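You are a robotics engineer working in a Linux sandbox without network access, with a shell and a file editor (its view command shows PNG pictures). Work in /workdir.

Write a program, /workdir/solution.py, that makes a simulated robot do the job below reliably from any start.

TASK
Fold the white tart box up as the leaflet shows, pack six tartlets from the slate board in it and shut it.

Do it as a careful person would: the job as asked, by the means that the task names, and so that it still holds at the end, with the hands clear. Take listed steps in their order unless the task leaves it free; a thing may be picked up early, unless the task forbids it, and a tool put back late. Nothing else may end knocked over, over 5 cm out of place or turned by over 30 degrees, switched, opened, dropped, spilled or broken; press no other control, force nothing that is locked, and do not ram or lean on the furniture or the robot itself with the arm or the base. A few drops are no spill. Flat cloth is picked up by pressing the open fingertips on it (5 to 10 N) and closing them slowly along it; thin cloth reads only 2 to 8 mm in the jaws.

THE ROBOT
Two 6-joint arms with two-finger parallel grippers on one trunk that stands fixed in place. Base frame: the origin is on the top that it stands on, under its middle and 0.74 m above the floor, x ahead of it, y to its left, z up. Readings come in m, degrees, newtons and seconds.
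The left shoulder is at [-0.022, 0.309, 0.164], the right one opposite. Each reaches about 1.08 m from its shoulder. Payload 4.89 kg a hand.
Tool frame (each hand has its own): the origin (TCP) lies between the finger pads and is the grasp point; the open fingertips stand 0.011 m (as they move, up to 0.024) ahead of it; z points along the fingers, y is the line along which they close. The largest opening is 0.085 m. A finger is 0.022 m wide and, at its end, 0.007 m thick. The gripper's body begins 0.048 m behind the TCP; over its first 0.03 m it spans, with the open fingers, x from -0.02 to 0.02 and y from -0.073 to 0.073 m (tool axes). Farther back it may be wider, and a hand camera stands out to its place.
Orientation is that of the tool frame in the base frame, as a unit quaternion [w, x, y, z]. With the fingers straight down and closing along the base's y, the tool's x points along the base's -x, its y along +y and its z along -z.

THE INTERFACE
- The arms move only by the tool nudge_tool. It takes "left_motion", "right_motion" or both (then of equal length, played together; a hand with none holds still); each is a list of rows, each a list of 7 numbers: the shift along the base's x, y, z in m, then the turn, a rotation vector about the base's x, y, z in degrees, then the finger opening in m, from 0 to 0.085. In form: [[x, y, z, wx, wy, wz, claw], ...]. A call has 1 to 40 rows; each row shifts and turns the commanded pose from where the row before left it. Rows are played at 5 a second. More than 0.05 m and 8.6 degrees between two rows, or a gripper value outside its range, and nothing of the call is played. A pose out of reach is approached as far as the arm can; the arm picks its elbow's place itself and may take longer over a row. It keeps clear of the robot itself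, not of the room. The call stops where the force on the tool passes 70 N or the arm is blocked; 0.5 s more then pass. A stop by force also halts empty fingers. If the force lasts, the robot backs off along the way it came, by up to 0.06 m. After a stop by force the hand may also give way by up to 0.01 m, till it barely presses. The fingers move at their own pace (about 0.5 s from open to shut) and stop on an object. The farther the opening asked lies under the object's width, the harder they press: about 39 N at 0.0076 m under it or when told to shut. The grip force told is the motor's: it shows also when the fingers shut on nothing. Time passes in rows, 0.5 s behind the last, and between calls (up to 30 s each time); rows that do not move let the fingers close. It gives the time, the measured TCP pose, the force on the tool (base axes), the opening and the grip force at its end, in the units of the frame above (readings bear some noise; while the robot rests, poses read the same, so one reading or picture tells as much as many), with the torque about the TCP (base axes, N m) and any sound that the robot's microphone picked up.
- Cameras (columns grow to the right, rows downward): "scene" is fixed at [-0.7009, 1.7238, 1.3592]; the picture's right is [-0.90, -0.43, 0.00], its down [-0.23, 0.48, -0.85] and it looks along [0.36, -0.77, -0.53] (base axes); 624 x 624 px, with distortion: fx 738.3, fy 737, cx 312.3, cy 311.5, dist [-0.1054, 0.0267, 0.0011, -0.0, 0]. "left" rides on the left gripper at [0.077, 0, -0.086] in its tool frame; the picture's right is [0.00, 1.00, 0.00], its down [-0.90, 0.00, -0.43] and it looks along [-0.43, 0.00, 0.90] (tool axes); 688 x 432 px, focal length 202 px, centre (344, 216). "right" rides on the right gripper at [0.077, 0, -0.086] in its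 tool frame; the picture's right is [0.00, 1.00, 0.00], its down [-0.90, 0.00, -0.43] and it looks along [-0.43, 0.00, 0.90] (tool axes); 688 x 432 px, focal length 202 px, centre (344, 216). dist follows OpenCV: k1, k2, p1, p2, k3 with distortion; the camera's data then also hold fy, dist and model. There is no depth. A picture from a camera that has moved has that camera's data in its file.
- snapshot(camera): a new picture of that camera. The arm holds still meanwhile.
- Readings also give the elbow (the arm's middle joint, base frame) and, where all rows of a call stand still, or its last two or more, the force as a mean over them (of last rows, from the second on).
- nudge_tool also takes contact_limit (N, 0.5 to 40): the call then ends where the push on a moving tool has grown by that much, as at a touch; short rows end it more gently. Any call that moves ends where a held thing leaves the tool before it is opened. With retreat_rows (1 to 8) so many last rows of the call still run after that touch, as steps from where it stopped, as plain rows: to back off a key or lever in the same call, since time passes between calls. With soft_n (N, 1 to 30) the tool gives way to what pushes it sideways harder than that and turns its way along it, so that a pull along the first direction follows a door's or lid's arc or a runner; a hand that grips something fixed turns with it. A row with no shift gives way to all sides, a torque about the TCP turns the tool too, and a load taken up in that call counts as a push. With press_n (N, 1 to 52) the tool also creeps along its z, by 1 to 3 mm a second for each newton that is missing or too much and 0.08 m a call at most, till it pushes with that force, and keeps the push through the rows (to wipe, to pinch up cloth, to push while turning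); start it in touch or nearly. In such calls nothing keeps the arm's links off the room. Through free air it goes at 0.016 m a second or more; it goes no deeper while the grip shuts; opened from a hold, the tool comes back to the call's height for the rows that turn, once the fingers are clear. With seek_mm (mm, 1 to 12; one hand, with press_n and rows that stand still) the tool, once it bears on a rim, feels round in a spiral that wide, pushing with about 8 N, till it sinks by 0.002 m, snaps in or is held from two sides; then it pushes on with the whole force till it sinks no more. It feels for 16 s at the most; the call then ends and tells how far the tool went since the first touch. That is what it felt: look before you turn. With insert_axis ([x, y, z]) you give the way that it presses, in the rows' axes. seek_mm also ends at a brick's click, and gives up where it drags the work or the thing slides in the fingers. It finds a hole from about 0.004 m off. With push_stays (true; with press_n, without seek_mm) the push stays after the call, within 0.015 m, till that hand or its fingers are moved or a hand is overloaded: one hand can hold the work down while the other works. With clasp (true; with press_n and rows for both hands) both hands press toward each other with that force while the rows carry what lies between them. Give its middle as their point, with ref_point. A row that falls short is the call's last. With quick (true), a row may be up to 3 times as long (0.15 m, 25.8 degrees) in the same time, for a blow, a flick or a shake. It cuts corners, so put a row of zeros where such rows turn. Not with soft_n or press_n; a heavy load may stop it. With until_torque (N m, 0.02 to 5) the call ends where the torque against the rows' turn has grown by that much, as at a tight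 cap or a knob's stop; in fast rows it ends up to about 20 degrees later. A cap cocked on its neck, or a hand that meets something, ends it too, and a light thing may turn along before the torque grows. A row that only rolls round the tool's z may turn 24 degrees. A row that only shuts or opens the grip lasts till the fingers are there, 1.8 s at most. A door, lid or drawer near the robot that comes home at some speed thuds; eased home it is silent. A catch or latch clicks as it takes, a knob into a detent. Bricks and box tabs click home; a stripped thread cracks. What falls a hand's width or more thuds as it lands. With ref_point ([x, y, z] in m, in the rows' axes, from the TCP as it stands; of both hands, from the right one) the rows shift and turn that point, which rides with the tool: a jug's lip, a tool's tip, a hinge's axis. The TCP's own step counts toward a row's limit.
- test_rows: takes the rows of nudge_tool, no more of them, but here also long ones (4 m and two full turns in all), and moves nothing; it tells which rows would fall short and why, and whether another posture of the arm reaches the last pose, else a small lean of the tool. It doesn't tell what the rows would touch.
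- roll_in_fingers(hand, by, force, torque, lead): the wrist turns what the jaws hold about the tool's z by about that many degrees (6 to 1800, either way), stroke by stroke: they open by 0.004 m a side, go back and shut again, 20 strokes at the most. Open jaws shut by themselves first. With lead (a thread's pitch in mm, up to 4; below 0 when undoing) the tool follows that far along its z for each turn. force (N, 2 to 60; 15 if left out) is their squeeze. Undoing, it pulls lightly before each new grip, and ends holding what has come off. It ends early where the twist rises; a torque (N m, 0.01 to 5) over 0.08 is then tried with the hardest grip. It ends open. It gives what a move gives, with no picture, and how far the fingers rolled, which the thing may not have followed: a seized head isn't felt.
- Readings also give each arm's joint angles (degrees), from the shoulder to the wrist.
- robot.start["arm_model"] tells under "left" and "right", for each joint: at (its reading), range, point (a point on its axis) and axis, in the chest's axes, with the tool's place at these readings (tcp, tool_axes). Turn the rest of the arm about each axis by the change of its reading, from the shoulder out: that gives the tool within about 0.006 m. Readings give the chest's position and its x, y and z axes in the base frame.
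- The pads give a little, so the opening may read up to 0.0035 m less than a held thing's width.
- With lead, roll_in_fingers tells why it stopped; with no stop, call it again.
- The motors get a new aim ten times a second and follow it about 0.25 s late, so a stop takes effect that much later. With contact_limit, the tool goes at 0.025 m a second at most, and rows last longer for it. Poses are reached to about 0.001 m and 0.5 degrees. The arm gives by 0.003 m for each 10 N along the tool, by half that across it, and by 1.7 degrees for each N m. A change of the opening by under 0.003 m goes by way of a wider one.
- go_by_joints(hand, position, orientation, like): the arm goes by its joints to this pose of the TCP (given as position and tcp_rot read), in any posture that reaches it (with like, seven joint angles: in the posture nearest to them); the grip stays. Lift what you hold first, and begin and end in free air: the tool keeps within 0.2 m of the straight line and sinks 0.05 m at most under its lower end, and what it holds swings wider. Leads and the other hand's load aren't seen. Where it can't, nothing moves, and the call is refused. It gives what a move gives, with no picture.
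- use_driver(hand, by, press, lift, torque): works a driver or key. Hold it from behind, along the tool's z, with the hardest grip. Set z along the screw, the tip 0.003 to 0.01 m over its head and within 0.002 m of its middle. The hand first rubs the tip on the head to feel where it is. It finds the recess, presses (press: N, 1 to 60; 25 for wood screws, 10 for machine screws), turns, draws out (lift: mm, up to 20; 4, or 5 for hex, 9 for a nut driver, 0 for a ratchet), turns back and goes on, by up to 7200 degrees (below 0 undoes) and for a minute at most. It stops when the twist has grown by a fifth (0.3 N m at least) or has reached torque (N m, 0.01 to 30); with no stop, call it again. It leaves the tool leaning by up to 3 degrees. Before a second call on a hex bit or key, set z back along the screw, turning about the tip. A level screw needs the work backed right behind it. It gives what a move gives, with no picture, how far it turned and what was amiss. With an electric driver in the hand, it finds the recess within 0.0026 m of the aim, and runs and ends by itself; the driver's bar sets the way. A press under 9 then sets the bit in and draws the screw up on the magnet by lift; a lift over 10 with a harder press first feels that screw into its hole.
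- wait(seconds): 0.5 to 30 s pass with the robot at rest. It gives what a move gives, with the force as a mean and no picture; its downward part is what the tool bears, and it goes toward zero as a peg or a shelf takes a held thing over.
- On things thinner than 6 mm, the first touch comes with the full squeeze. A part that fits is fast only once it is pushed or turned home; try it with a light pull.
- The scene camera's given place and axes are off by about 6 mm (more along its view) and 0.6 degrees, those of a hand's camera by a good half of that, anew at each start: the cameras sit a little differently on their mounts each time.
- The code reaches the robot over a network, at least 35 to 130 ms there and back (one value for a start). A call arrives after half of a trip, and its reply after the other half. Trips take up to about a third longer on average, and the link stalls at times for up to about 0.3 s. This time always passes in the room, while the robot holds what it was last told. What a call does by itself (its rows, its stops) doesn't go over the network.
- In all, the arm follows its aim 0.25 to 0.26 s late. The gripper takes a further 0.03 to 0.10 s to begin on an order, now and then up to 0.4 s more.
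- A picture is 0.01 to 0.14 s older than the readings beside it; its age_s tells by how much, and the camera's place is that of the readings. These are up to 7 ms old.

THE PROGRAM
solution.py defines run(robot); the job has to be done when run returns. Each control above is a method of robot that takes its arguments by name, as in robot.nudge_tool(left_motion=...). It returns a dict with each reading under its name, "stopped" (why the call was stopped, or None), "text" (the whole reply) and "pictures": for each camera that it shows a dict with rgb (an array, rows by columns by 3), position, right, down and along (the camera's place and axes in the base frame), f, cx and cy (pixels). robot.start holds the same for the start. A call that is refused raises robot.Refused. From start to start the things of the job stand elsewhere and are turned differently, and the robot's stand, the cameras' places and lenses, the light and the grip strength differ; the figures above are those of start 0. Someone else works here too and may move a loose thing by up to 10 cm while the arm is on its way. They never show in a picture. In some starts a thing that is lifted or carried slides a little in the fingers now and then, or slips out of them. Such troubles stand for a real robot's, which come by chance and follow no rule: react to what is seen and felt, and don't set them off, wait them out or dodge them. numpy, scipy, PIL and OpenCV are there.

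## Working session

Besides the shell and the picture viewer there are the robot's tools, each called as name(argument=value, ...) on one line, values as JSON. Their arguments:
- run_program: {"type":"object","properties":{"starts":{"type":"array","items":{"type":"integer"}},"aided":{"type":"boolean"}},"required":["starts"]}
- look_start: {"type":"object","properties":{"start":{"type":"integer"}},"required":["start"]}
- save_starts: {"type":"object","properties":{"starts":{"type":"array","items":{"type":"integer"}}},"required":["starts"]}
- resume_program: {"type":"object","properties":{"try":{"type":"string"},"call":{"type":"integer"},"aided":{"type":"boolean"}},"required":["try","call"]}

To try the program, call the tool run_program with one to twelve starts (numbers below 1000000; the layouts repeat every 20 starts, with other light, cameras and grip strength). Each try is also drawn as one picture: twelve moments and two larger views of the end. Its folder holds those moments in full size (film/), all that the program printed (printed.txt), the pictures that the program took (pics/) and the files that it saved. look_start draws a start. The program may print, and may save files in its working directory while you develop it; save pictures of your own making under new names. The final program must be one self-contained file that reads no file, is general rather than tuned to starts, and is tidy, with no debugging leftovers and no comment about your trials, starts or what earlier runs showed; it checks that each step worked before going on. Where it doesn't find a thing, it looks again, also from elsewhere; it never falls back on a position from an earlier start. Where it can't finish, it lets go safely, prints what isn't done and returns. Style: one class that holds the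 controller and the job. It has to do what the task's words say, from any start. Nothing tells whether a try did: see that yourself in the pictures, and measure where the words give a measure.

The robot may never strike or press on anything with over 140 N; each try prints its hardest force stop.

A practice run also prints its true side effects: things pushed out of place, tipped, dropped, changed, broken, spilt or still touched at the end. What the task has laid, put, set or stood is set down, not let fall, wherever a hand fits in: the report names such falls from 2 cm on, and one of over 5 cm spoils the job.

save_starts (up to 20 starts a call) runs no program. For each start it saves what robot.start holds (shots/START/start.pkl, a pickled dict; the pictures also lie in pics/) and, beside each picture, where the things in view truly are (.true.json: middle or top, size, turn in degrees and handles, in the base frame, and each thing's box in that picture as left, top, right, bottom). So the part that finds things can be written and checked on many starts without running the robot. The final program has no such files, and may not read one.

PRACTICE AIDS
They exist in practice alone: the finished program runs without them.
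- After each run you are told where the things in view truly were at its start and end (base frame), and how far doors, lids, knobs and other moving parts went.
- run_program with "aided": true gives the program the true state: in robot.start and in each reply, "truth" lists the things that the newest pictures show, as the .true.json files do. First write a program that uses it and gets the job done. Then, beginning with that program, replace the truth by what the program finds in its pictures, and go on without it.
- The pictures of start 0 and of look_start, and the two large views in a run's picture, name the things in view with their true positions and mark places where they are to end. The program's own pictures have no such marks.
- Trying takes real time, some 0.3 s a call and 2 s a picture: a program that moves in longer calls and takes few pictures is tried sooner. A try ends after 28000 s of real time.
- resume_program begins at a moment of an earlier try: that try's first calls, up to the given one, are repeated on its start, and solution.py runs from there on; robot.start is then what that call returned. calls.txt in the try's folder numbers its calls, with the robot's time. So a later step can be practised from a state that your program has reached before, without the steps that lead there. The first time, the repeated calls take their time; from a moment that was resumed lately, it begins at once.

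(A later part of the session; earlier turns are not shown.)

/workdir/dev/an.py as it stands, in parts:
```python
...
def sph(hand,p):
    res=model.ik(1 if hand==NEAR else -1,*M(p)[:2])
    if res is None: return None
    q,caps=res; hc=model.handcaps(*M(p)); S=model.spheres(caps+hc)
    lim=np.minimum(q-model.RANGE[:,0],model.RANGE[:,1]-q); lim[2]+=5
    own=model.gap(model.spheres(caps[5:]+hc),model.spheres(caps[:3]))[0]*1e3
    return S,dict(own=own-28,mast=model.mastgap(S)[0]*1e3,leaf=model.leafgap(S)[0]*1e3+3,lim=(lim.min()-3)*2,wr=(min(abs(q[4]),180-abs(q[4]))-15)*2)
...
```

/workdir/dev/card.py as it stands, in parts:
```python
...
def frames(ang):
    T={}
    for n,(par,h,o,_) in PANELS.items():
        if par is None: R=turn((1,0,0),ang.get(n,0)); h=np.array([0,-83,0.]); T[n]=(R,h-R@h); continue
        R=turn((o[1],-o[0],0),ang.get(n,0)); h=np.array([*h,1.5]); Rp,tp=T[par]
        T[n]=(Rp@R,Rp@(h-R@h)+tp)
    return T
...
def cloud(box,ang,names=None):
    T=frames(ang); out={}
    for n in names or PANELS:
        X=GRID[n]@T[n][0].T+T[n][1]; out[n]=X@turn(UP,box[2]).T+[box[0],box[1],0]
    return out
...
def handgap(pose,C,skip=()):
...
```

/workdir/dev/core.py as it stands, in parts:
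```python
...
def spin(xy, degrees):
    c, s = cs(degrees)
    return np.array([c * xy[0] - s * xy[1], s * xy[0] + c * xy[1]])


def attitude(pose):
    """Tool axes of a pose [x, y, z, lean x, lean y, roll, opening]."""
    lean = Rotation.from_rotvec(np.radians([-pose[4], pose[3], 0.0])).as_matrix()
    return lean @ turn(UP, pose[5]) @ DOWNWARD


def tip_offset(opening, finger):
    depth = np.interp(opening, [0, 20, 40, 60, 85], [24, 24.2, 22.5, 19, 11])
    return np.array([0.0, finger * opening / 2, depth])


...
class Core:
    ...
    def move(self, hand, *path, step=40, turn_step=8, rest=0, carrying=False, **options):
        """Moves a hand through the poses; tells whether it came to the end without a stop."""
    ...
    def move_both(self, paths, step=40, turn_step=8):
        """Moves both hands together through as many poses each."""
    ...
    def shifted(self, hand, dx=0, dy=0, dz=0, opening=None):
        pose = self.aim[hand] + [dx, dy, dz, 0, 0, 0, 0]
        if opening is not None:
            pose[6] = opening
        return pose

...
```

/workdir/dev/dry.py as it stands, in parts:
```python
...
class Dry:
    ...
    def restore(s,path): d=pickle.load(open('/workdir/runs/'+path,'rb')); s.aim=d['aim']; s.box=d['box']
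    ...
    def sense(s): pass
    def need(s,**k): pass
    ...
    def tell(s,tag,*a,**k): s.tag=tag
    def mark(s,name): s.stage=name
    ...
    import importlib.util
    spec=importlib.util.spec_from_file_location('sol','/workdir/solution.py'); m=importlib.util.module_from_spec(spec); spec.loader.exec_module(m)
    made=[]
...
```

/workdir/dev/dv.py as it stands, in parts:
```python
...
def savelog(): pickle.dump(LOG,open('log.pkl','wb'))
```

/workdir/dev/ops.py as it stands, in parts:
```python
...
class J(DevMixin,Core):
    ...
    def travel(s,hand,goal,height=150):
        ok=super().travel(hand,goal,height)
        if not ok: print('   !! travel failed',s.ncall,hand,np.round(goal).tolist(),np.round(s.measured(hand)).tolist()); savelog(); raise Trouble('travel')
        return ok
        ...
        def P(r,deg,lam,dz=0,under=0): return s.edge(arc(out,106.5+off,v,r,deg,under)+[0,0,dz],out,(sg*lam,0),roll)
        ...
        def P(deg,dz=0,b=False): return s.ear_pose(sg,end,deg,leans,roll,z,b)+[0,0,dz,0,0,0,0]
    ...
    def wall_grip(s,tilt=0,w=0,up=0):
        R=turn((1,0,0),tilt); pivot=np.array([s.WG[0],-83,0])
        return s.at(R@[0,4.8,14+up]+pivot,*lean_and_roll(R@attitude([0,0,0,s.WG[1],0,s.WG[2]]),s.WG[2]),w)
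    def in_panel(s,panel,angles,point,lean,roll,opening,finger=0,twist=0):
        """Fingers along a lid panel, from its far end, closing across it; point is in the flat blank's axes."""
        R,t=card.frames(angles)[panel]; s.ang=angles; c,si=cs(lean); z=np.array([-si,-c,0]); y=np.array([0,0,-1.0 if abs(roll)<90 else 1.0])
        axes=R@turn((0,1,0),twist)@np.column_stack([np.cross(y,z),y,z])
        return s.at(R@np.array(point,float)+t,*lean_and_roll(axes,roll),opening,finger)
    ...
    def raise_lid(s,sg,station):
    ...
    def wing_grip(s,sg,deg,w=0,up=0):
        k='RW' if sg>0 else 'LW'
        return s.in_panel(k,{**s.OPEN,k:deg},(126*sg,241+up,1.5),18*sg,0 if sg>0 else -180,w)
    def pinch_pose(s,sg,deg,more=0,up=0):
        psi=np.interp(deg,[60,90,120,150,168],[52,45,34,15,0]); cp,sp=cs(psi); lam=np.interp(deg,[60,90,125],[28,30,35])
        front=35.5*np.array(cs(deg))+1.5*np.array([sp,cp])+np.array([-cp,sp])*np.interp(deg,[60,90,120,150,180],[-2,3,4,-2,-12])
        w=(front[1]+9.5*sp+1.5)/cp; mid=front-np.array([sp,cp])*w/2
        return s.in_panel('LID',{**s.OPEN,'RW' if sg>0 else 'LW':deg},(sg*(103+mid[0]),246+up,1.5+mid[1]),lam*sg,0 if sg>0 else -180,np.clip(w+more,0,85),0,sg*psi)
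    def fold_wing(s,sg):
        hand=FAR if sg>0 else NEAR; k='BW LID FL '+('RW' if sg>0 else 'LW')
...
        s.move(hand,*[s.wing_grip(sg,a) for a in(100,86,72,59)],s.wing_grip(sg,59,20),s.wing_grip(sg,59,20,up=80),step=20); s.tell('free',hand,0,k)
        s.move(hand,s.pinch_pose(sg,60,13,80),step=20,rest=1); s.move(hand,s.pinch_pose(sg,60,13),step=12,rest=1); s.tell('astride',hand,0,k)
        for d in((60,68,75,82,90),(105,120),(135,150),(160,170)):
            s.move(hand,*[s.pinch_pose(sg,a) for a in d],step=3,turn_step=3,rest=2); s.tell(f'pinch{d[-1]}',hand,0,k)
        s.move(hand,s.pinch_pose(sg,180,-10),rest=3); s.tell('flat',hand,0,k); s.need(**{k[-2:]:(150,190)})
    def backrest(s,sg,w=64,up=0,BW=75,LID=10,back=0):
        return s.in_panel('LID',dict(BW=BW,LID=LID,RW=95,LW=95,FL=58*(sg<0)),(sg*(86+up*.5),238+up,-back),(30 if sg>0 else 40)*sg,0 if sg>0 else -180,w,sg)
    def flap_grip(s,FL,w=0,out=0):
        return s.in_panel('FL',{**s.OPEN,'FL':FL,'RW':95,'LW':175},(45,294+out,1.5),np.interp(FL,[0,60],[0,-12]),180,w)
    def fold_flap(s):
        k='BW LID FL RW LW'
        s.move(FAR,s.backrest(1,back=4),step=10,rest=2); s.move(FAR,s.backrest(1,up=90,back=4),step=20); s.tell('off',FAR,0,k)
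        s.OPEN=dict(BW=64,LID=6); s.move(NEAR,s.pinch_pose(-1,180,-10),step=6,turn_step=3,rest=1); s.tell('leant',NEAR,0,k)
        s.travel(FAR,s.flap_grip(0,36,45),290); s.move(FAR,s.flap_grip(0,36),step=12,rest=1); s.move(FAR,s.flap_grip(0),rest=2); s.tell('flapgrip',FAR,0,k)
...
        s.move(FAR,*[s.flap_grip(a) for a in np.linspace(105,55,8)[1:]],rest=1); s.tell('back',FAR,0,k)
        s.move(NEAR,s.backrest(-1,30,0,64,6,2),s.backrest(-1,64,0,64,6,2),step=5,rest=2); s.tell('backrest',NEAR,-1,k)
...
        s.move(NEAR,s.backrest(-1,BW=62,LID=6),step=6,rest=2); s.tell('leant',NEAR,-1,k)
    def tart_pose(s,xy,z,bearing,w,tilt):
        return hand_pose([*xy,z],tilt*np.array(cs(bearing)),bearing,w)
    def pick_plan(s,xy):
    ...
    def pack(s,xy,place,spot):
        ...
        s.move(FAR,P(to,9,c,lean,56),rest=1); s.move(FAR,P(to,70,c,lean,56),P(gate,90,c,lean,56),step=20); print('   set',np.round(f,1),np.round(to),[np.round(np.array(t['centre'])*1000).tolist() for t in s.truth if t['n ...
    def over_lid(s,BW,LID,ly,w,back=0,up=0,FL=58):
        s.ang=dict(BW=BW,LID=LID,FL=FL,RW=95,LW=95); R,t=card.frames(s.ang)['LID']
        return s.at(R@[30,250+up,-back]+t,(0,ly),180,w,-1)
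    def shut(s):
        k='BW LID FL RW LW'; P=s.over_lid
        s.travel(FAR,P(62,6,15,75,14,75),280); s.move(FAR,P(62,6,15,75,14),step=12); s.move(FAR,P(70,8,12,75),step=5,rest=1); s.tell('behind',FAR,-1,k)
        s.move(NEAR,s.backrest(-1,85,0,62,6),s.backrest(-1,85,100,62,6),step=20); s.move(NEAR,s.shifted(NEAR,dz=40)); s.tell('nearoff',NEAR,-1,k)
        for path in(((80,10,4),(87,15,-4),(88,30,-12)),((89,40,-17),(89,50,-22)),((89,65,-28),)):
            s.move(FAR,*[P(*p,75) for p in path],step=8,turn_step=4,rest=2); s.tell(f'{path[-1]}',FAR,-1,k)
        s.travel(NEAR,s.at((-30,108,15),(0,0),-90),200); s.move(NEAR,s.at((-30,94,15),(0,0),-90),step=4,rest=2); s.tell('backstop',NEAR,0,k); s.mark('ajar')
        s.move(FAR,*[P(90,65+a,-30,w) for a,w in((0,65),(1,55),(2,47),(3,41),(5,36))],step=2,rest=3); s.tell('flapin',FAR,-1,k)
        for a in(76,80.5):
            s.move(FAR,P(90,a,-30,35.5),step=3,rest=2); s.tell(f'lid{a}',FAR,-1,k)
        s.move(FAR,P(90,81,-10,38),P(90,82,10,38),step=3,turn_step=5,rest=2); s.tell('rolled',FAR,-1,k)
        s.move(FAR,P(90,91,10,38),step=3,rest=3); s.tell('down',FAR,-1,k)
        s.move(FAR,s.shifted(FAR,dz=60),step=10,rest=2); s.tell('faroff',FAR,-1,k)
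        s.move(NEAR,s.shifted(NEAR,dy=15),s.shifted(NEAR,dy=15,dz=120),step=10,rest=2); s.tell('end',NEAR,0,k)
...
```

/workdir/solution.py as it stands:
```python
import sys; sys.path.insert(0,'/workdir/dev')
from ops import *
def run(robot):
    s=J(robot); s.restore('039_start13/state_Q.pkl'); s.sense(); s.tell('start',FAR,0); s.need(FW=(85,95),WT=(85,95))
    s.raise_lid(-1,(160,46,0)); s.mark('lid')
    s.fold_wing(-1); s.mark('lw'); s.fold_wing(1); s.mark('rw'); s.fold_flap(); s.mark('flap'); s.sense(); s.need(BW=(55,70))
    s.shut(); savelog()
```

```bash
cd /workdir; d=$(ls -d runs/* | tail -1); echo $d; sed -n '12,36p' $d/printed.txt | grep -v '^  File\|^    ' | cut -c1-150 | head -100
```

```text
runs/048_start13
21:free [-116.7, 90.6, 241.1] F[-1.1, -0.1, -0.2] w19.9 BW=73 LID=10 FL=-1 LW=58 [158.8, 45.1, -0.6] tilt2
23:astride [-99.0, 95.2, 165.2] F[0.1, -0.8, -1.0] w76.3 BW=73 LID=10 FL=-1 LW=58 [158.8, 44.9, -0.6] tilt2
24:pinch90 [-79.2, 89.7, 166.4] F[-1.5, -0.7, 0.5] w67.9 BW=73 LID=10 FL=-1 LW=85 [159.3, 45.1, -0.6] tilt2
   !! 25 near stopped in row 10 (left hand): the held thing left the tool; the commanded pose is now the measured one
26:pinch120 [-69.2, 90.4, 165.7] F[-1.6, 0.2, 0.9] w51.0 BW=72 LID=10 FL=-1 LW=115 [159.2, 44.6, -0.8] tilt2
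27:pinch150 [-70.5, 96.2, 164.2] F[1.5, -0.3, 0.4] w24.9 BW=73 LID=10 FL=-1 LW=148 [159.4, 44.4, -0.3] tilt2
28:pinch170 [-75.4, 100.6, 163.5] F[2.5, -0.6, 0.4] w8.1 BW=73 LID=10 FL=-1 LW=172 [159.8, 43.6, 0.2] tilt2
29:flat [-77.1, 102.9, 163.8] F[6.0, -2.6, -0.1] w8.1 BW=72 LID=10 FL=-1 LW=172 [158.7, 44.4, -0.2] tilt2
== lw at call 29
30:wing [93.6, 81.9, 161.8] F[-5.0, -0.2, -0.6] w3.2 BW=72 LID=10 FL=-1 RW=112 [160.7, 45.4, -0.2] tilt2
31:free [117.1, 90.2, 241.1] F[-0.1, -0.1, -0.3] w20.1 BW=72 LID=10 FL=-1 RW=57 [160.6, 44.4, 0.3] tilt2
33:astride [99.1, 93.1, 164.8] F[-0.2, 0.4, 0.3] w76.7 BW=72 LID=10 FL=2 RW=57 [157.7, 43.9, 0.5] tilt1
34:pinch90 [82.0, 90.1, 166.8] F[6.5, 1.7, 0.4] w68.6 BW=72 LID=10 FL=2 RW=74 [159.3, 43.4, 0.8] tilt2
35:pinch120 [72.0, 91.9, 166.2] F[5.5, 2.8, 0.3] w53.0 BW=72 LID=10 FL=2 RW=106 [161.3, 46.9, 1.7] tilt2
36:pinch150 [71.9, 97.2, 165.4] F[-2.2, 0.8, 0.0] w25.9 BW=72 LID=9 FL=1 RW=146 [160.8, 44.6, 0.2] tilt2
37:pinch170 [76.6, 101.1, 164.2] F[-2.3, 0.2, 0.2] w10.5 BW=72 LID=10 FL=1 RW=168 [160.7, 44.4, -0.2] tilt2
38:flat [78.3, 103.6, 163.8] F[-6.0, -1.0, 0.2] w7.9 BW=72 LID=10 FL=1 RW=172 [162.3, 45.1, 0.0] tilt2
== rw at call 38
40:off [130.2, 85.7, 248.4] F[-0.2, 0.0, 0.1] w63.8 BW=72 LID=9 FL=1 RW=96 LW=172 [161.7, 43.9, 0.6] tilt2
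41:leant [-78.2, 141.9, 152.7] F[-0.1, -1.0, 0.0] w7.2 BW=59 LID=7 FL=1 RW=96 LW=172 [165.3, 43.6, 2.4] tilt2
47:flapgrip [44.2, 160.3, 198.9] F[-0.1, 0.8, 0.0] w2.9 BW=60 LID=8 FL=1 RW=96 LW=172 [163.7, 46.1, -0.0] tilt2
48:flap [46.3, 141.7, 189.1] F[6.8, 6.4, 5.9] w2.9 BW=64 LID=8 FL=102 RW=96 LW=172 [158.7, 50.9, -1.7] 
49:back [46.1, 147.3, 197.4] F[1.6, 3.3, -1.0] w2.9 BW=62 LID=6 FL=56 RW=96 LW=172 [159.8, 45.6, -1.4] tilt1
50:backrest [-85.1, 142.5, 145.1] F[-0.3, -0.1, -0.1] w64.2 BW=59 LID=6 FL=58 RW=96 LW=104 [163.4, 34.4, -0.3] tilt2
52:free [44.2, 117.2, 237.6] F[-0.5, 0.4, 0.7] w24.0 BW=46 LID=2 FL=53 RW=96 LW=104 [173.7, -15.7, 6.8] 
```

```bash
cd /workdir; cat > /tmp/t2.py <<'E'
import sys; sys.path.insert(0,'/workdir/dev')
from dry import *
from ops import J
class D(Dry,J): pass
s=D(); model.LEAFSIDE=1
order=[(-60,30),(-60,-26),(0,30),(60,30),(0,-26),(60,-26)]
for box,BW,LID,psi,v in(((160,45,0),64,6,35,246),((160,45,0),62,5,42,246),((160,40,0),60,4,42,246)):
    s.box=np.array(box,float); n=s.in_panel('LID',dict(BW=BW,LID=LID,RW=95,LW=172,FL=55),(-79,v,3),-psi,-180,8); x=sph(NEAR,n)
    C=card.cloud(s.box,dict(RS=90,LS=90,RF=90,LF=90,RB=90,LB=90,FW=90,WT=90,IW=90,**s.ang))
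    print(box,BW,psi,np.round(n),{k:round(v) for k,v in x[1].items() if v<30},card.handgap(n,C,skip=[('*','pad'),('*','plate')]))
    for i,uv in enumerate(order[:4]):
        o=[]; a=np.radians(np.arange(0,360,15))
        C2=dict(C)
        for j,q in enumerate(order[:i]): C2[f'T{j}']=np.array([(*(s.box[:2]+spin(np.add(q,22.5*np.array([np.cos(t),np.sin(t)])),s.box[2])),z) for t in a for z in(12,20)])
        for r in range(-75,216,15):
          for t in(-16,-8,0,8):
            m={}
            for z,w in((9,57),(70,57)):
                p=s.at((*uv,z),t*np.array(cs(r)),r,w); y=sph(FAR,p)
                mm=dict(y[1],NF=model.gap(x[0],y[0])[0]*1e3-8); g=card.handgap(p,C2,skip=[('base','*')]); mm[g[1]+g[2]]=g[0]*(2 if g[1][0]=='T' else 1)
                for k,v in mm.items(): m[k]=min(m.get(k,99),v)
            k=min(m,key=m.get); o.append((min(m[k],12)-abs(t)*.1,f'{r},{t}:{k} {m[k]:.0f}'))
        print('  ',uv,' | '.join(x for _,x in sorted(o)[::-1][:4]))
E
python /tmp/t2.py
```

```text
(160, 45, 0) 64 35 [  67.  192.  173.  -36.   17. -174.    8.] {'own': 15, 'lim': 20} (-0.2, 'FL', 'knuckle')
   (-60, 30) 150,-16:LBplate 11 | 150,-8:LBplate 10 | -30,8:LBplate 10 | 180,-8:LBplate 6
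   (-60, -26) 45,0:mast 6 | 45,8:T0plate 6 | 60,8:LSknuckle 4 | -45,8:mast 0
   (0, 30) 45,0:T0plate 15 | 30,0:LIDknuckle 13 | 180,0:LIDknuckle 12 | 150,0:LIDknuckle 13
   (60, 30) 30,-16:RBplate 11 | 30,-8:RBplate 10 | 210,8:RBplate 10 | 45,-16:T2plate 8
(160, 45, 0) 62 42 [  65.  200.  168.  -43.   19. -171.    8.] {'own': 4, 'lim': 17} (2.2, 'LID', 'knuckle')
   (-60, 30) 150,-16:LBplate 11 | 150,-8:LBplate 10 | -30,8:LBplate 10 | 180,-8:LBplate 6
   (-60, -26) 45,0:mast 6 | 45,8:T0plate 6 | 60,8:LSknuckle 4 | -45,8:mast 0
   (0, 30) 45,0:T0plate 15 | 30,0:LIDknuckle 15 | 210,0:RWcam 14 | 195,0:LIDknuckle 13
   (60, 30) 30,-16:RBplate 11 | 30,-8:RBplate 10 | 210,8:RBplate 10 | 45,-16:T2plate 8
(160, 40, 0) 60 42 [  65.  203.  165.  -43.   21. -170.    8.] {'own': -11, 'lim': 12} (2.2, 'LID', 'knuckle')
   (-60, 30) 150,-16:LBplate 11 | 150,-8:mast 9 | -30,8:mast 9 | 180,-8:LBplate 6
   (-60, -26) 45,0:mast 6 | 45,8:T0plate 6 | 60,8:mast 3 | -45,8:mast 2
   (0, 30) 45,0:T0plate 15 | 30,0:BWplate 15 | 210,0:BWplate 15 | 195,0:BWplate 14
   (60, 30) 30,-16:RBplate 11 | 30,-8:RBplate 10 | 210,8:RBplate 10 | 45,-16:T2plate 8
```

```bash
cd /workdir; python - <<'E'
s=open('dev/ops.py').read()
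a=s.index("        s.move(NEAR,s.backrest(-1,30,0,64,6,2)"); b=s.index("    def tart_pose")
s=s[:a]+'''        s.move(FAR,s.flap_grip(55,24),rest=2); s.move(FAR,s.flap_grip(55,24,50),step=15); s.tell('free',FAR,0,k)
'''+s[b:]
a=s.index("    def over_lid"); b=s.index("        s.travel(NEAR,s.at((-30,108,15)")
s=s[:a]+'''    def over_lid(s,BW,LID,ly,w,back=0,up=0,FL=55):
        s.ang=dict(BW=BW,LID=LID,FL=FL,RW=95,LW=100); R,t=card.frames(s.ang)['LID']; c,si=cs(max(90-ly,BW+LID))
        return s.at(R@[35,280,0]+t+np.array([0,c,si])*(up-24)+np.array([0,si,-c])*back,(0,ly),180,w,-1)
    def shut(s):
        k='BW LID FL RW LW'; P=s.over_lid
        s.travel(FAR,s.wall_grip(0,28,45),110); s.move(FAR,s.wall_grip(0,28,12),step=12,rest=1); s.move(FAR,s.wall_grip(0,0,12),rest=2); s.tell('wall',FAR,0,k)
        s.move(NEAR,s.backrest(-1,30,0,64,6,1),s.backrest(-1,64,0,64,6,1),step=5,rest=2); s.tell('backrest',NEAR,-1,k)
        s.move(FAR,s.wall_grip(0,28,12),rest=1); s.move(FAR,s.wall_grip(0,28,70),step=15); s.tell('letgo',FAR,0,k); s.sense(); s.need(BW=(54,70))
        s.travel(FAR,P(64,6,-5,75,12,65),280); s.move(FAR,P(64,6,-5,75,12),step=12); s.move(FAR,P(64,6,-15,75,3),P(70,8,-25,75),step=5,turn_step=5,rest=1); s.tell('behind',FAR,-1,k)
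        s.move(NEAR,s.backrest(-1,85,0,64,6),s.backrest(-1,85,100,64,6),step=20); s.move(NEAR,s.shifted(NEAR,dz=40)); s.tell('nearoff',NEAR,-1,k)
        for path in(((78,12,-38),(84,18,-42)),((87,30,-42),),((89,40,-38),(89,50,-33)),((89,65,-28),)):
            s.move(FAR,*[P(*p,75) for p in path],step=8,turn_step=4,rest=2); s.tell(f'{path[-1]}',FAR,-1,k)
        s.sense()
'''+s[b:]
s=s.replace("s.move(FAR,*[P(90,65+a,-30,w) for a,w in((0,65),(1,55),(2,47),(3,41),(5,36))]","s.move(FAR,*[P(90,65+a,-30,w) for a,w in((0,60),(1,50),(2,42),(3,36),(5,31))]").replace("-30,35.5)","-30,30)").replace(",38)",",33)")
open('dev/ops.py','w').write(s)
open('solution.py','w').write('''import sys; sys.path.insert(0,'/workdir/dev')
from ops import *
def run(robot):
    s=J(robot); s.restore('039_start13/state_Q.pkl'); s.sense(); s.tell('start',FAR,0); s.need(FW=(85,95),WT=(85,95))
    s.raise_lid(-1,(160,46,0)); s.mark('lid')
    s.fold_wing(-1); s.mark('lw'); s.fold_wing(1); s.mark('rw'); s.fold_flap(); s.mark('flap'); s.sense(); s.need(BW=(55,70))
    for xy,pl in zip([(216,-138),(140,-152),(231,-216),(63,-167),(155,-231),(78,-246)],s.PLACES): s.pack(xy,pl,(216,-138))
    s.mark('packed'); s.sense(); s.shut(); savelog()
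''')
E
python dev/dry.py 4 1 | tail -n +8; cat > /tmp/t5.py <<'E'
import sys; sys.path.insert(0,'/workdir/dev')
from dry import *
from ops import J
class D(Dry,J): pass
s=D(); s.box=np.zeros(3)
for LID,ly,w in((65,-28,75),(65,-30,60),(66,-30,50),(67,-30,42),(68,-30,36),(70,-30,31),(76,-30,30),(80.5,-30,30),(81,-10,33),(82,10,33),(91,10,33)):
    p=s.over_lid(90,LID,ly,w); A=attitude(p); o=[(p[:3]+A@tip_offset(w,f))[1:] for f in(-1,1)]
    R,t=card.frames(s.ang)['LID']; h=(R@[0,280,1.5]+t)[1:]; d=o[1]-h; r=np.linalg.norm(d)
    fl=np.degrees(np.arctan2(d[1],d[0]))%360-90-LID+np.degrees(1.5/r); tip=h+36*np.array(cs(90+LID+fl))
    print(LID,ly,w,np.round(o).tolist(),'hinge',np.round(h),'r',round(r),'FL',round(fl),'tip',np.round(tip))
E
python /tmp/t5.py
```

```text
card rw:fold_flap FL knuckle -0.1 other BW75 LID10 RW95 LW95 FL0
card rw:fold_flap LID knuckle 1.2 other BW64 LID6 FL105 RW95 LW175
card flap:pack FL knuckle 0.2 other BW64 LID6 FL55 RW95 LW175
card packed:shut FL knuckle 0.1 other BW64 LID6 RW95 LW95 FL58
packed:shut far leaf 4 [209, -32, 49, 10, 0, 180, 28]
card packed:shut LID knuckle 1.2 near BW64 LID6 RW95 LW95 FL58
card packed:shut FL palm 1.6 far BW70 LID8 FL55 RW95 LW100
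131 calls
65 -28 75 [[-35.0, 103.0], [-101.0, 67.0]] hinge [-57. 111.] r 62 FL 71 tip [-82.  85.]
65 -30 60 [[-35.0, 103.0], [-87.0, 73.0]] hinge [-57. 111.] r 49 FL 79 tip [-78.  82.]
66 -30 50 [[-36.0, 101.0], [-79.0, 76.0]] hinge [-59. 109.] r 39 FL 84 tip [-76.  78.]
67 -30 42 [[-37.0, 99.0], [-73.0, 78.0]] hinge [-60. 107.] r 32 FL 90 tip [-73.  73.]
68 -30 36 [[-38.0, 97.0], [-69.0, 79.0]] hinge [-61. 104.] r 27 FL 97 tip [-70.  69.]
70 -30 31 [[-39.0, 92.0], [-66.0, 77.0]] hinge [-63.  99.] r 23 FL 104 tip [-66.  63.]
76 -30 30 [[-44.0, 79.0], [-70.0, 64.0]] hinge [-67.  84.] r 19 FL 102 tip [-69.  48.]
80.5 -30 30 [[-46.0, 70.0], [-72.0, 55.0]] hinge [-70.  72.] r 18 FL 98 tip [-71.  36.]
81 -10 33 [[-46.0, 68.0], [-78.0, 63.0]] hinge [-70.  71.] r 12 FL 59 tip [-93.  43.]
82 10 33 [[-46.0, 66.0], [-79.0, 72.0]] hinge [-70.  68.] r 9 FL -7 tip [-105.   78.]
91 10 33 [[-48.0, 46.0], [-80.0, 52.0]] hinge [-72.  44.] r 11 FL -35 tip [-101.   64.]
```

```bash
cd /workdir; python - <<'E'
s=open('dev/ops.py').read()
s=s.replace("np.array([0,c,si])*(up-24)","np.array([0,c,si])*(up-np.interp(LID,[40,60],[24,32]))")
s=s.replace("((0,60),(1,50),(2,42),(3,36),(5,31))","((0,66),(1,56),(2,48),(3,41),(5,34))").replace("-30,30)","-30,33)").replace("P(90,81,-10,33),P(90,82,10,33)","P(90,81,-10,40),P(90,82,10,40)").replace("P(90,91,10,33)","P(90,91,10,40)").replace("in(76,80.5)","in(76,79)")
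open('dev/ops.py','w').write(s)
E
sed -i 's/for LID,ly,w in(.*/for LID,ly,w in((65,-28,75),(65,-30,66),(66,-30,56),(67,-30,48),(68,-30,41),(70,-30,34),(76,-30,33),(79,-30,33),(81,-10,40),(82,10,40),(91,10,40)):/' /tmp/t5.py; python /tmp/t5.py
```

```text
65 -28 75 [[-28.0, 99.0], [-94.0, 64.0]] hinge [-57. 111.] r 60 FL 79 tip [-79.  82.]
65 -30 66 [[-28.0, 99.0], [-85.0, 66.0]] hinge [-57. 111.] r 53 FL 85 tip [-75.  80.]
66 -30 56 [[-29.0, 97.0], [-77.0, 69.0]] hinge [-59. 109.] r 44 FL 91 tip [-73.  76.]
67 -30 48 [[-30.0, 95.0], [-71.0, 71.0]] hinge [-60. 107.] r 37 FL 97 tip [-69.  72.]
68 -30 41 [[-30.0, 94.0], [-66.0, 73.0]] hinge [-61. 104.] r 32 FL 105 tip [-65.  68.]
70 -30 34 [[-32.0, 90.0], [-61.0, 73.0]] hinge [-63.  99.] r 27 FL 116 tip [-59.  63.]
76 -30 33 [[-36.0, 78.0], [-64.0, 61.0]] hinge [-67.  84.] r 23 FL 115 tip [-60.  48.]
79 -30 33 [[-37.0, 71.0], [-66.0, 55.0]] hinge [-69.  76.] r 21 FL 113 tip [-61.  41.]
81 -10 40 [[-38.0, 67.0], [-77.0, 60.0]] hinge [-70.  71.] r 13 FL 70 tip [-87.  39.]
82 10 40 [[-38.0, 65.0], [-78.0, 72.0]] hinge [-70.  68.] r 8 FL -10 tip [-105.   79.]
91 10 40 [[-40.0, 46.0], [-79.0, 53.0]] hinge [-72.  44.] r 12 FL -44 tip [-98.  69.]
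```

resume_program(try="039_start13", call=223, aided=true)

```text
start 13: the program crashed; ended at 560 s after 40 calls; force stops 0; side effects: tart box is still touched; tart box lid is still touched; tart box flap is still touched; tart box left dust is still touched; picture: runs/049_start13/film.png
truly, at the start (base frame, m): white tart box middle [0.066, 0.167, 0.002], turned -11.0 degrees; tartlet middle [0.216, -0.138, 0.021], turned 109.0 degrees; white tart box inside top [0.066, 0.169, 0.003], turned -11.0 degrees; tartlet middle [0.231, -0.216, 0.021], turned 156.0 degrees; tartlet middle [0.155, -0.231, 0.021], turned 62.0 degrees; tartlet middle [0.078, -0.246, 0.021], turned -32.0 degrees; tartlet middle [0.063, -0.167, 0.021], turned -79.0 degrees; tartlet middle [0.14, -0.152, 0.021], turned 15.0 degrees; tart box leaflet middle [0.451, 0.106, 0.133], turned -95.0 degrees; white tart box right front ear middle [0.171, 0.037, 0.002], turned to -0.0 degrees (shut 90.0, open 0.0); white tart box right side middle [0.192, 0.142, 0.002], turned to 0.0 degrees (shut 90.0, open 0.0); slate board middle [0.147, -0.192, 0.006], turned -79.0 degrees; white tart box right back ear middle [0.213, 0.243, 0.002], turned to 0.0 degrees (shut 90.0, open 0.0); white tart box wall top middle [0.04, 0.04, 0.002], turned to -0.0 degrees (shut 90.0, open 0.0); white tart box inner wall middle [0.035, 0.015, 0.002], turned to 0.0 degrees (shut 90.0, open 0.0); white tart box front wall middle [0.045, 0.065, 0.002], turned to -0.0 degrees (shut 90.0, open 0.0)
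truly, at the end (base frame, m): white tart box middle [0.15, 0.014, 0.031], turned -2.0 degrees; tartlet middle [0.216, -0.138, 0.021], turned 109.0 degrees; white tart box inside top [0.15, 0.016, 0.032], turned -2.0 degrees; tartlet middle [0.231, -0.216, 0.021], turned 156.0 degrees; tartlet middle [0.155, -0.231, 0.021], turned 62.0 degrees; tartlet middle [0.078, -0.246, 0.021], turned -32.0 degrees; tartlet middle [0.063, -0.167, 0.021], turned -79.0 degrees; tartlet middle [0.14, -0.152, 0.021], turned 15.0 degrees; white tart box left lid wing middle [0.083, 0.144, 0.128], turned to 172.0 degrees (shut 90.0, open 0.0); white tart box lid flap middle [0.182, 0.153, 0.204], turned to 1.1 degrees (shut 90.0, open 0.0); white tart box right lid wing middle [0.277, 0.127, 0.098], turned to 57.2 degrees (shut 90.0, open 0.0); white tart box lid middle [0.167, 0.144, 0.112], turned to 60.1 degrees (shut 90.0, open 0.0); white tart box left back ear middle [0.074, 0.1, 0.054], turned to 84.5 degrees (shut 90.0, open 0.0); white tart box right back ear middle [0.234, 0.095, 0.028], turned to 84.2 degrees (shut 90.0, open 0.0); white tart box left side middle [0.048, 0.021, 0.07], turned to 89.4 degrees (shut 90.0, open 0.0); white tart box back wall middle [0.152, 0.115, 0.027], turned to 32.8 degrees (shut 90.0, open 0.0)
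truly, parts that move: white tart box right front ear turns from 90 (shut) to 0 (open) degrees: -0 at the start, -0 to 90 on the way, 89.6 at the end; white tart box right side turns from 90 (shut) to 0 (open) degrees: 0 at the start, 0 to 89.3 on the way, 89.1 at the end; white tart box right back ear turns from 90 (shut) to 0 (open) degrees: 0 at the start, 0 to 88.8 on the way, 84.2 at the end; white tart box wall top turns from 90 (shut) to 0 (open) degrees: -0 at the start, -0 to 90.4 on the way, 88.6 at the end; white tart box inner wall turns from 90 (shut) to 0 (open) degrees: 0 at the start, 0 to 90.4 on the way, 90.4 at the end; white tart box front wall turns from 90 (shut) to 0 (open) degrees: -0 at the start, -0 to 90.5 on the way, 89.3 at the end; white tart box lid turns from 90 (shut) to 0 (open) degrees: 0.2 at the start, -9.9 to 79 on the way, 60.1 at the end; white tart box right lid wing turns from 90 (shut) to 0 (open) degrees: 0.1 at the start, -1.1 to 112.3 on the way, 57.2 at the end
 -0.4] tilt1
26:pinch90 [-79.6, 89.9, 166.6] F[-2.2, -0.9, -0.1] w67.4 BW=74 LID=10 FL=-1 LW=85 [159.3, 44.9, -0.6] tilt1
   !! 27 near stopped in row 10 (left hand): the held thing left the tool; the commanded pose is now the measured one
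28:pinch120 [-69.4, 90.4, 165.8] F[-4.1, 0.9, 1.5] w50.5 BW=73 LID=10 FL=-1 LW=116 [159.4, 44.4, -0.9] tilt1
29:pinch150 [-70.5, 96.8, 165.2] F[1.9, -1.4, -0.2] w24.1 BW=74 LID=10 FL=-1 LW=148 [158.8, 44.1, -0.6] tilt1
30:pinch170 [-74.7, 100.4, 163.9] F[3.0, -0.4, 0.6] w8.0 BW=74 LID=10 FL=-1 LW=172 [158.7, 43.6, -0.2] tilt1
31:flat [-78.0, 103.4, 162.9] F[1.9, -2.2, 0.1] w7.7 BW=73 LID=10 FL=-1 LW=172 [159.2, 43.4, -0.8] tilt1
== lw at call 31
32:wing [93.9, 81.4, 161.1] F[-0.6, -0.0, -0.3] w3.5 BW=73 LID=10 FL=-1 RW=112 [160.3, 44.9, -0.6] tilt1
33:free [114.5, 89.6, 240.4] F[0.2, 0.3, -0.6] w19.8 BW=69 LID=8 FL=-1 RW=57 [170.0, 37.9, 4.3] tilt2
35:astride [97.7, 94.6, 173.6] F[-3.1, 4.9, 19.6] w78.6 BW=26 LID=79 FL=4 RW=57 [143.6, 6.9, 1.1] tilt30
36:pinch90 [80.1, 89.7, 169.2] F[2.2, 0.5, 2.8] w74.9 BW=26 LID=70 FL=2 RW=57 [133.1, -0.6, -4.1] tilt21
37:pinch120 [69.1, 89.9, 165.8] F[0.6, 0.5, 0.1] w49.5 BW=34 LID=59 FL=2 RW=57 [145.6, 11.6, -2.5] tilt13
38:pinch150 [71.1, 96.6, 165.4] F[0.1, 0.3, 0.0] w23.8 BW=34 LID=59 FL=2 RW=57 [145.6, 11.9, -2.5] tilt13
39:pinch170 [75.7, 100.3, 163.9] F[0.0, 0.4, -0.1] w8.9 BW=34 LID=59 FL=1 RW=57 [146.5, 12.1, -2.1] tilt13
40:flat [77.0, 102.7, 163.8] F[-4.2, 1.0, -0.0] w3.1 BW=33 LID=60 FL=1 RW=57 [149.5, 13.9, -1.4] tilt13
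Traceback (most recent call last):
  File "solution.py", line 6, in run
    s.fold_wing(-1); s.mark('lw'); s.fold_wing(1); s.mark('rw'); s.fold_flap(); s.mark('flap'); s.sense(); s.need(BW=(55,70))
                                   ~~~~~~~~~~~^^^
  File "/workdir/dev/ops.py", line 150, in fold_wing
    s.move(hand,s.pinch_pose(sg,180,-10),rest=3); s.tell('flat',hand,0,k); s.need(**{k[-2:]:(150,190)})
                                                                           ~~~~~~^^^^^^^^^^^^^^^^^^^^^^
  File "/workdir/dev/dv.py", line 48, in need
    if k in P and not a<=P[k]['now']<=b: savelog(); raise Trouble(f'{k} {P[k]["now"]}')
                                                    ^^^^^^^^^^^^^^^^^^^^^^^^^^^^^^^^^^^
core.Trouble: RW 57.2
```

```bash
cd /workdir; d=$(ls -d runs/* | tail -1); echo $d; sed -n '/== flap/,/== packed/p' $d/printed.txt | grep -v '^  File\|^    ' | cut -c1-130 | head -100
```

```text
runs/049_start13
```

```bash
cd /workdir; sed -n '1,22p' runs/049_start13/printed.txt | cut -c1-160; sed -n '252,262p' runs/049_start13/calls.txt; ls runs/049_start13/film
```

```text
0:start [43.3, -78.7, 14.1] F[1.9, 0.3, 0.2] w9.8 RF=90 WT=90 IW=90 FW=90 RS=89 LID=0 RW=0 FL=0 RB=85 LS=89 [158.7, 29.9, -0.6] 
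1:tilted [44.0, -85.7, 14.0] F[0.1, 0.0, -0.1] w9.8 BW=-17 LID=-10 FL=-1 [158.9, 19.3, -0.1] tilt26
6:beside [-172.4, 193.2, 88.9] F[1.4, -0.1, -0.2] w60.6 BW=-8 LW=-1 [158.8, 19.2, -0.7] tilt27
8:slot [-112.0, 195.2, 89.4] F[-1.3, -0.0, 1.3] w9.8 LID=-6 FL=-1 LW=-1 [159.8, 23.1, -2.1] tilt26
9:level [-114.0, 164.4, 106.5] F[-0.2, 1.4, -0.3] w9.8 LID=11 FL=-1 LW=0 [157.8, 30.8, 0.1] tilt2
10:up [-124.8, 84.3, 162.3] F[-0.6, 0.3, 0.0] w9.8 BW=80 LID=8 FL=-1 LW=2 [159.4, 45.4, 0.3] tilt1
11:held [-126.9, 104.2, 159.8] F[0.7, -0.0, 0.1] w3.1 LID=10 FL=-1 LW=-1 [158.2, 44.7, 0.7] tilt1
13:letgo [43.4, -79.0, 83.9] F[-0.6, 0.5, -0.1] w30.4 LID=10 FL=-1 LW=-1 [158.6, 44.9, 0.5] tilt1
21:other [125.9, 103.5, 159.6] F[0.0, 0.2, 0.7] w3.4 BW=73 LID=10 LW=-0 RW=-0 [158.4, 44.6, -0.3] tilt1
== lid at call 21
22:wing [-93.7, 81.9, 161.8] F[5.7, -2.2, -1.0] w3.1 BW=74 LID=9 FL=-1 LW=113 [158.4, 44.6, -0.3] tilt1
23:free [-116.6, 91.0, 241.4] F[-0.5, -0.7, 0.1] w20.0 BW=74 LID=10 FL=-1 LW=58 [158.9, 44.6, -0.4] tilt1
25:astride [-97.5, 94.7, 165.3] F[-0.4, 0.7, -0.2] w76.5 BW=74 LID=10 FL=-1 LW=58 [158.9, 44.6, -0.4] tilt1
26:pinch90 [-79.6, 89.9, 166.6] F[-2.2, -0.9, -0.1] w67.4 BW=74 LID=10 FL=-1 LW=85 [159.3, 44.9, -0.6] tilt1
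   !! 27 near stopped in row 10 (left hand): the held thing left the tool; the commanded pose is now the measured one
28:pinch120 [-69.4, 90.4, 165.8] F[-4.1, 0.9, 1.5] w50.5 BW=73 LID=10 FL=-1 LW=116 [159.4, 44.4, -0.9] tilt1
29:pinch150 [-70.5, 96.8, 165.2] F[1.9, -1.4, -0.2] w24.1 BW=74 LID=10 FL=-1 LW=148 [158.8, 44.1, -0.6] tilt1
30:pinch170 [-74.7, 100.4, 163.9] F[3.0, -0.4, 0.6] w8.0 BW=74 LID=10 FL=-1 LW=172 [158.7, 43.6, -0.2] tilt1
31:flat [-78.0, 103.4, 162.9] F[1.9, -2.2, 0.1] w7.7 BW=73 LID=10 FL=-1 LW=172 [159.2, 43.4, -0.8] tilt1
== lw at call 31
32:wing [93.9, 81.4, 161.1] F[-0.6, -0.0, -0.3] w3.5 BW=73 LID=10 FL=-1 RW=112 [160.3, 44.9, -0.6] tilt1
33:free [114.5, 89.6, 240.4] F[0.2, 0.3, -0.6] w19.8 BW=69 LID=8 FL=-1 RW=57 [170.0, 37.9, 4.3] tilt2
252 524.3 s nudge_tool
253 527.0 s nudge_tool
254 528.4 s nudge_tool
255 535.3 s nudge_tool
256 539.7 s nudge_tool
257 544.2 s nudge_tool
258 546.4 s nudge_tool
259 549.3 s nudge_tool
260 552.4 s nudge_tool
261 555.8 s nudge_tool
262 558.5 s nudge_tool
00_445s.png
01_445s.png
02_472s.png
03_472s.png
04_472s.png
05_503s.png
06_503s.png
07_535s.png
08_535s.png
09_535s.png
10_560s.png
11_560s.png
```

```bash
cd /workdir; python - <<'E'
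s=open('dev/ops.py').read()
a=s.index("    def pinch_pose"); b=s.index("    def tart_pose")
s=s[:a]+'''    def pinch_pose(s,sg,deg,more=0,up=0):
        deep=(sg<0)*np.clip((deg-125)/45,0,1)
        psi=np.interp(deg,[50,60,90,120,150,168],[46,52,45,34,15,0]); cp,sp=cs(psi); lam=np.interp(deg,[60,90,125],[28,30,35])+15*deep
        front=35.5*np.array(cs(deg))+1.5*np.array([sp,cp])+np.array([-cp,sp])*np.interp(deg,[60,90,120,150,180],[-2,3,4,5,7] if sg<0 else [-2,3,4,-2,-10])
        w=(front[1]+9.5*sp+1.5)/cp; mid=front-np.array([sp,cp])*w/2
        return s.in_panel('LID',{**s.OPEN,'RW' if sg>0 else 'LW':deg},(sg*(103+mid[0]+up*.3),246-20*deep+up,1.5+mid[1]-more*.1),lam*sg,0 if sg>0 else -180,np.clip(w+more,0,85),0,sg*psi)
    def fold_wing(s,sg):
        hand=FAR if sg>0 else NEAR; k='BW LID FL '+('RW' if sg>0 else 'LW')
        s.move(hand,*[s.wing_grip(sg,a) for a in np.linspace(0,114,16)[1:]],rest=2); s.tell('wing',hand,0,k); s.need(**{k[-2:]:(100,130)})
        s.move(hand,*[s.wing_grip(sg,a) for a in(100,86,72,58)],rest=1); s.move(hand,s.wing_grip(sg,58,24),rest=1); s.move(hand,s.wing_grip(sg,58,24,up=80),step=20); s.tell('free',hand,0,k)
        s.move(hand,s.pinch_pose(sg,54,30,80),step=20,rest=1); s.move(hand,s.pinch_pose(sg,54,30),step=12,rest=1); s.tell('astride',hand,0,k); s.need(BW=(65,82))
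        for d in((60,68,75,82,90),(105,120),(135,150,160,170)):
            s.move(hand,*[s.pinch_pose(sg,a) for a in d],step=3,turn_step=3,rest=2); s.tell(f'pinch{d[-1]}',hand,0,k)
        s.move(hand,s.pinch_pose(sg,176,-10),rest=3); s.tell('flat',hand,0,k); s.need(**{k[-2:]:(150,190)})
    def backrest(s,w=64,out=0,back=0):
        return s.in_panel('LID',dict(s.OPEN,RW=95,LW=95,FL=55),(-66-out*.77,226+out*.64,-back),-50,-180,w,-1)
    def flap_grip(s,FL,w=0,out=0):
        return s.in_panel('FL',{**s.OPEN,'FL':FL,'RW':95},(45,294+out,1.5),np.interp(FL,[0,60],[8,-12]),180,w)
    def fold_lid_flaps(s):
        k='BW LID FL RW LW'
        s.fold_wing(1)
        s.move(FAR,*[s.pinch_pose(1,a) for a in(170,150,135,120,105,90)],s.pinch_pose(1,88,16),step=5,turn_step=5,rest=1); s.tell('released',FAR,0,k); s.move(FAR,s.pinch_pose(1,88,16,90),step=20); s.tell('off',FAR,0,k)
        s.travel(FAR,s.flap_grip(0,44,45),290); s.move(FAR,s.flap_grip(0,44),step=12,rest=1); s.move(FAR,s.flap_grip(0),rest=2); s.tell('flapgrip',FAR,0,k)
        s.fold_wing(-1)
        s.OPEN=dict(BW=64,LID=6); s.move_both({NEAR:[s.pinch_pose(-1,176,-10)],FAR:[s.flap_grip(0)]},step=6,turn_step=3); s.tell('leant',NEAR,0,k)
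        s.move(FAR,*[s.flap_grip(a) for a in np.linspace(0,105,15)[1:]],rest=4); s.tell('flap',FAR,0,k)
        s.move(FAR,*[s.flap_grip(a) for a in np.linspace(105,54,8)[1:]],rest=1); s.tell('back',FAR,0,k)
        s.move(FAR,s.flap_grip(54,24),rest=2); s.move(FAR,s.flap_grip(54,24,50),step=15); s.tell('free',FAR,0,k)
'''+s[b:]
s=s.replace("s.move(NEAR,s.backrest(-1,30,0,64,6,1),s.backrest(-1,64,0,64,6,1),step=5,rest=2)","s.move(NEAR,s.backrest(30),s.backrest(64),step=2,rest=2)")
s=s.replace("s.move(NEAR,s.backrest(-1,85,0,64,6),s.backrest(-1,85,100,64,6),step=20)","s.move(NEAR,s.backrest(85),rest=1); s.move(NEAR,s.backrest(85,100),step=20)")
open('dev/ops.py','w').write(s)
t=open('solution.py').read().replace("s.fold_wing(-1); s.mark('lw'); s.fold_wing(1); s.mark('rw'); s.fold_flap();","s.fold_lid_flaps();")
open('solution.py','w').write(t)
E
python dev/dry.py 4 1 | cut -c1-150
```

```text
:raise_lid far leaf -6 [206, -67, 35, 10, -28, 181, 0]
lid:fold_lid_flaps far lim 2 [251, 123, 184, -7, -11, -114, 0]
card lid:fold_lid_flaps FL palm -0.9 far BW75 LID10 RW88
card lid:fold_lid_flaps LID knuckle 0.0 far BW75 LID10 RW170
card lid:fold_lid_flaps FL knuckle -2.2 far BW75 LID10 RW176
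lid:fold_lid_flaps near mast 2 [48, 122, 184, -5, -12, -108, 0]
lid:fold_lid_flaps near NF -8 [67, 123, 184, 6, -12, -70, 0]
card lid:fold_lid_flaps LW knuckle -3.7 near BW75 LID10 LW176
card flap:pack LW knuckle -3.7 other BW64 LID6 FL54 RW95
card packed:shut LW knuckle -3.7 other BW64 LID6 FL54 RW95
packed:shut far leaf 4 [209, -32, 49, 10, 0, 180, 28]
card packed:shut FL palm 1.6 far BW70 LID8 FL55 RW95 LW100
card packed:shut LID palm 2.0 other BW70 LID8 FL55 RW95 LW100
card packed:shut LID knuckle -0.0 near BW64 LID6 RW95 LW95 FL55
card packed:shut FL knuckle -0.3 other BW64 LID6 RW95 LW95 FL55
134 calls
```

```bash
cd /workdir; python - <<'E'
s=open('dev/ops.py').read()
s=s.replace("246-20*deep","246-24*deep").replace("226+out*.64","222+out*.64")
s=s.replace("def flap_grip(s,FL,w=0,out=0):","def flap_grip(s,FL,w=0,out=0,lean=-10):").replace("(45,294+out,1.5),np.interp(FL,[0,60],[8,-12]),180,w)","(55,294+out,1.5),lean,180,w)")
s=s.replace("s.flap_grip(0,44,45),290); s.move(FAR,s.flap_grip(0,44),step=12,rest=1); s.move(FAR,s.flap_grip(0),rest=2)","s.flap_grip(0,44,45,18),290); s.move(FAR,s.flap_grip(0,44,0,18),step=12,rest=1); s.move(FAR,s.flap_grip(0,0,0,18),rest=2)")
s=s.replace("FAR:[s.flap_grip(0)]},step=6,turn_step=3); s.tell('leant',NEAR,0,k)","FAR:[s.flap_grip(0,0,0,18)]},step=6,turn_step=3); s.tell('leant',NEAR,0,k)\n        s.move(FAR,s.flap_grip(0,16,0,18),s.flap_grip(0,16),s.flap_grip(0),rest=2); s.tell('regrip',FAR,0,k)")
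open('dev/ops.py','w').write(s)
E
python dev/dry.py 4 1 | cut -c1-150 | grep -v ^card
```

```text
:raise_lid far leaf -6 [206, -67, 35, 10, -28, 181, 0]
lid:fold_lid_flaps far lim 2 [251, 123, 184, -7, -11, -114, 0]
lid:fold_lid_flaps near mast 2 [48, 122, 184, -5, -12, -108, 0]
lid:fold_lid_flaps near own 3 [81, 183, 147, -51, 15, -171, 0]
lid:fold_lid_flaps far leaf -2 [211, 162, 189, -15, -84, 171, 0]
packed:shut far leaf 4 [209, -32, 49, 10, 0, 180, 28]
135 calls
```

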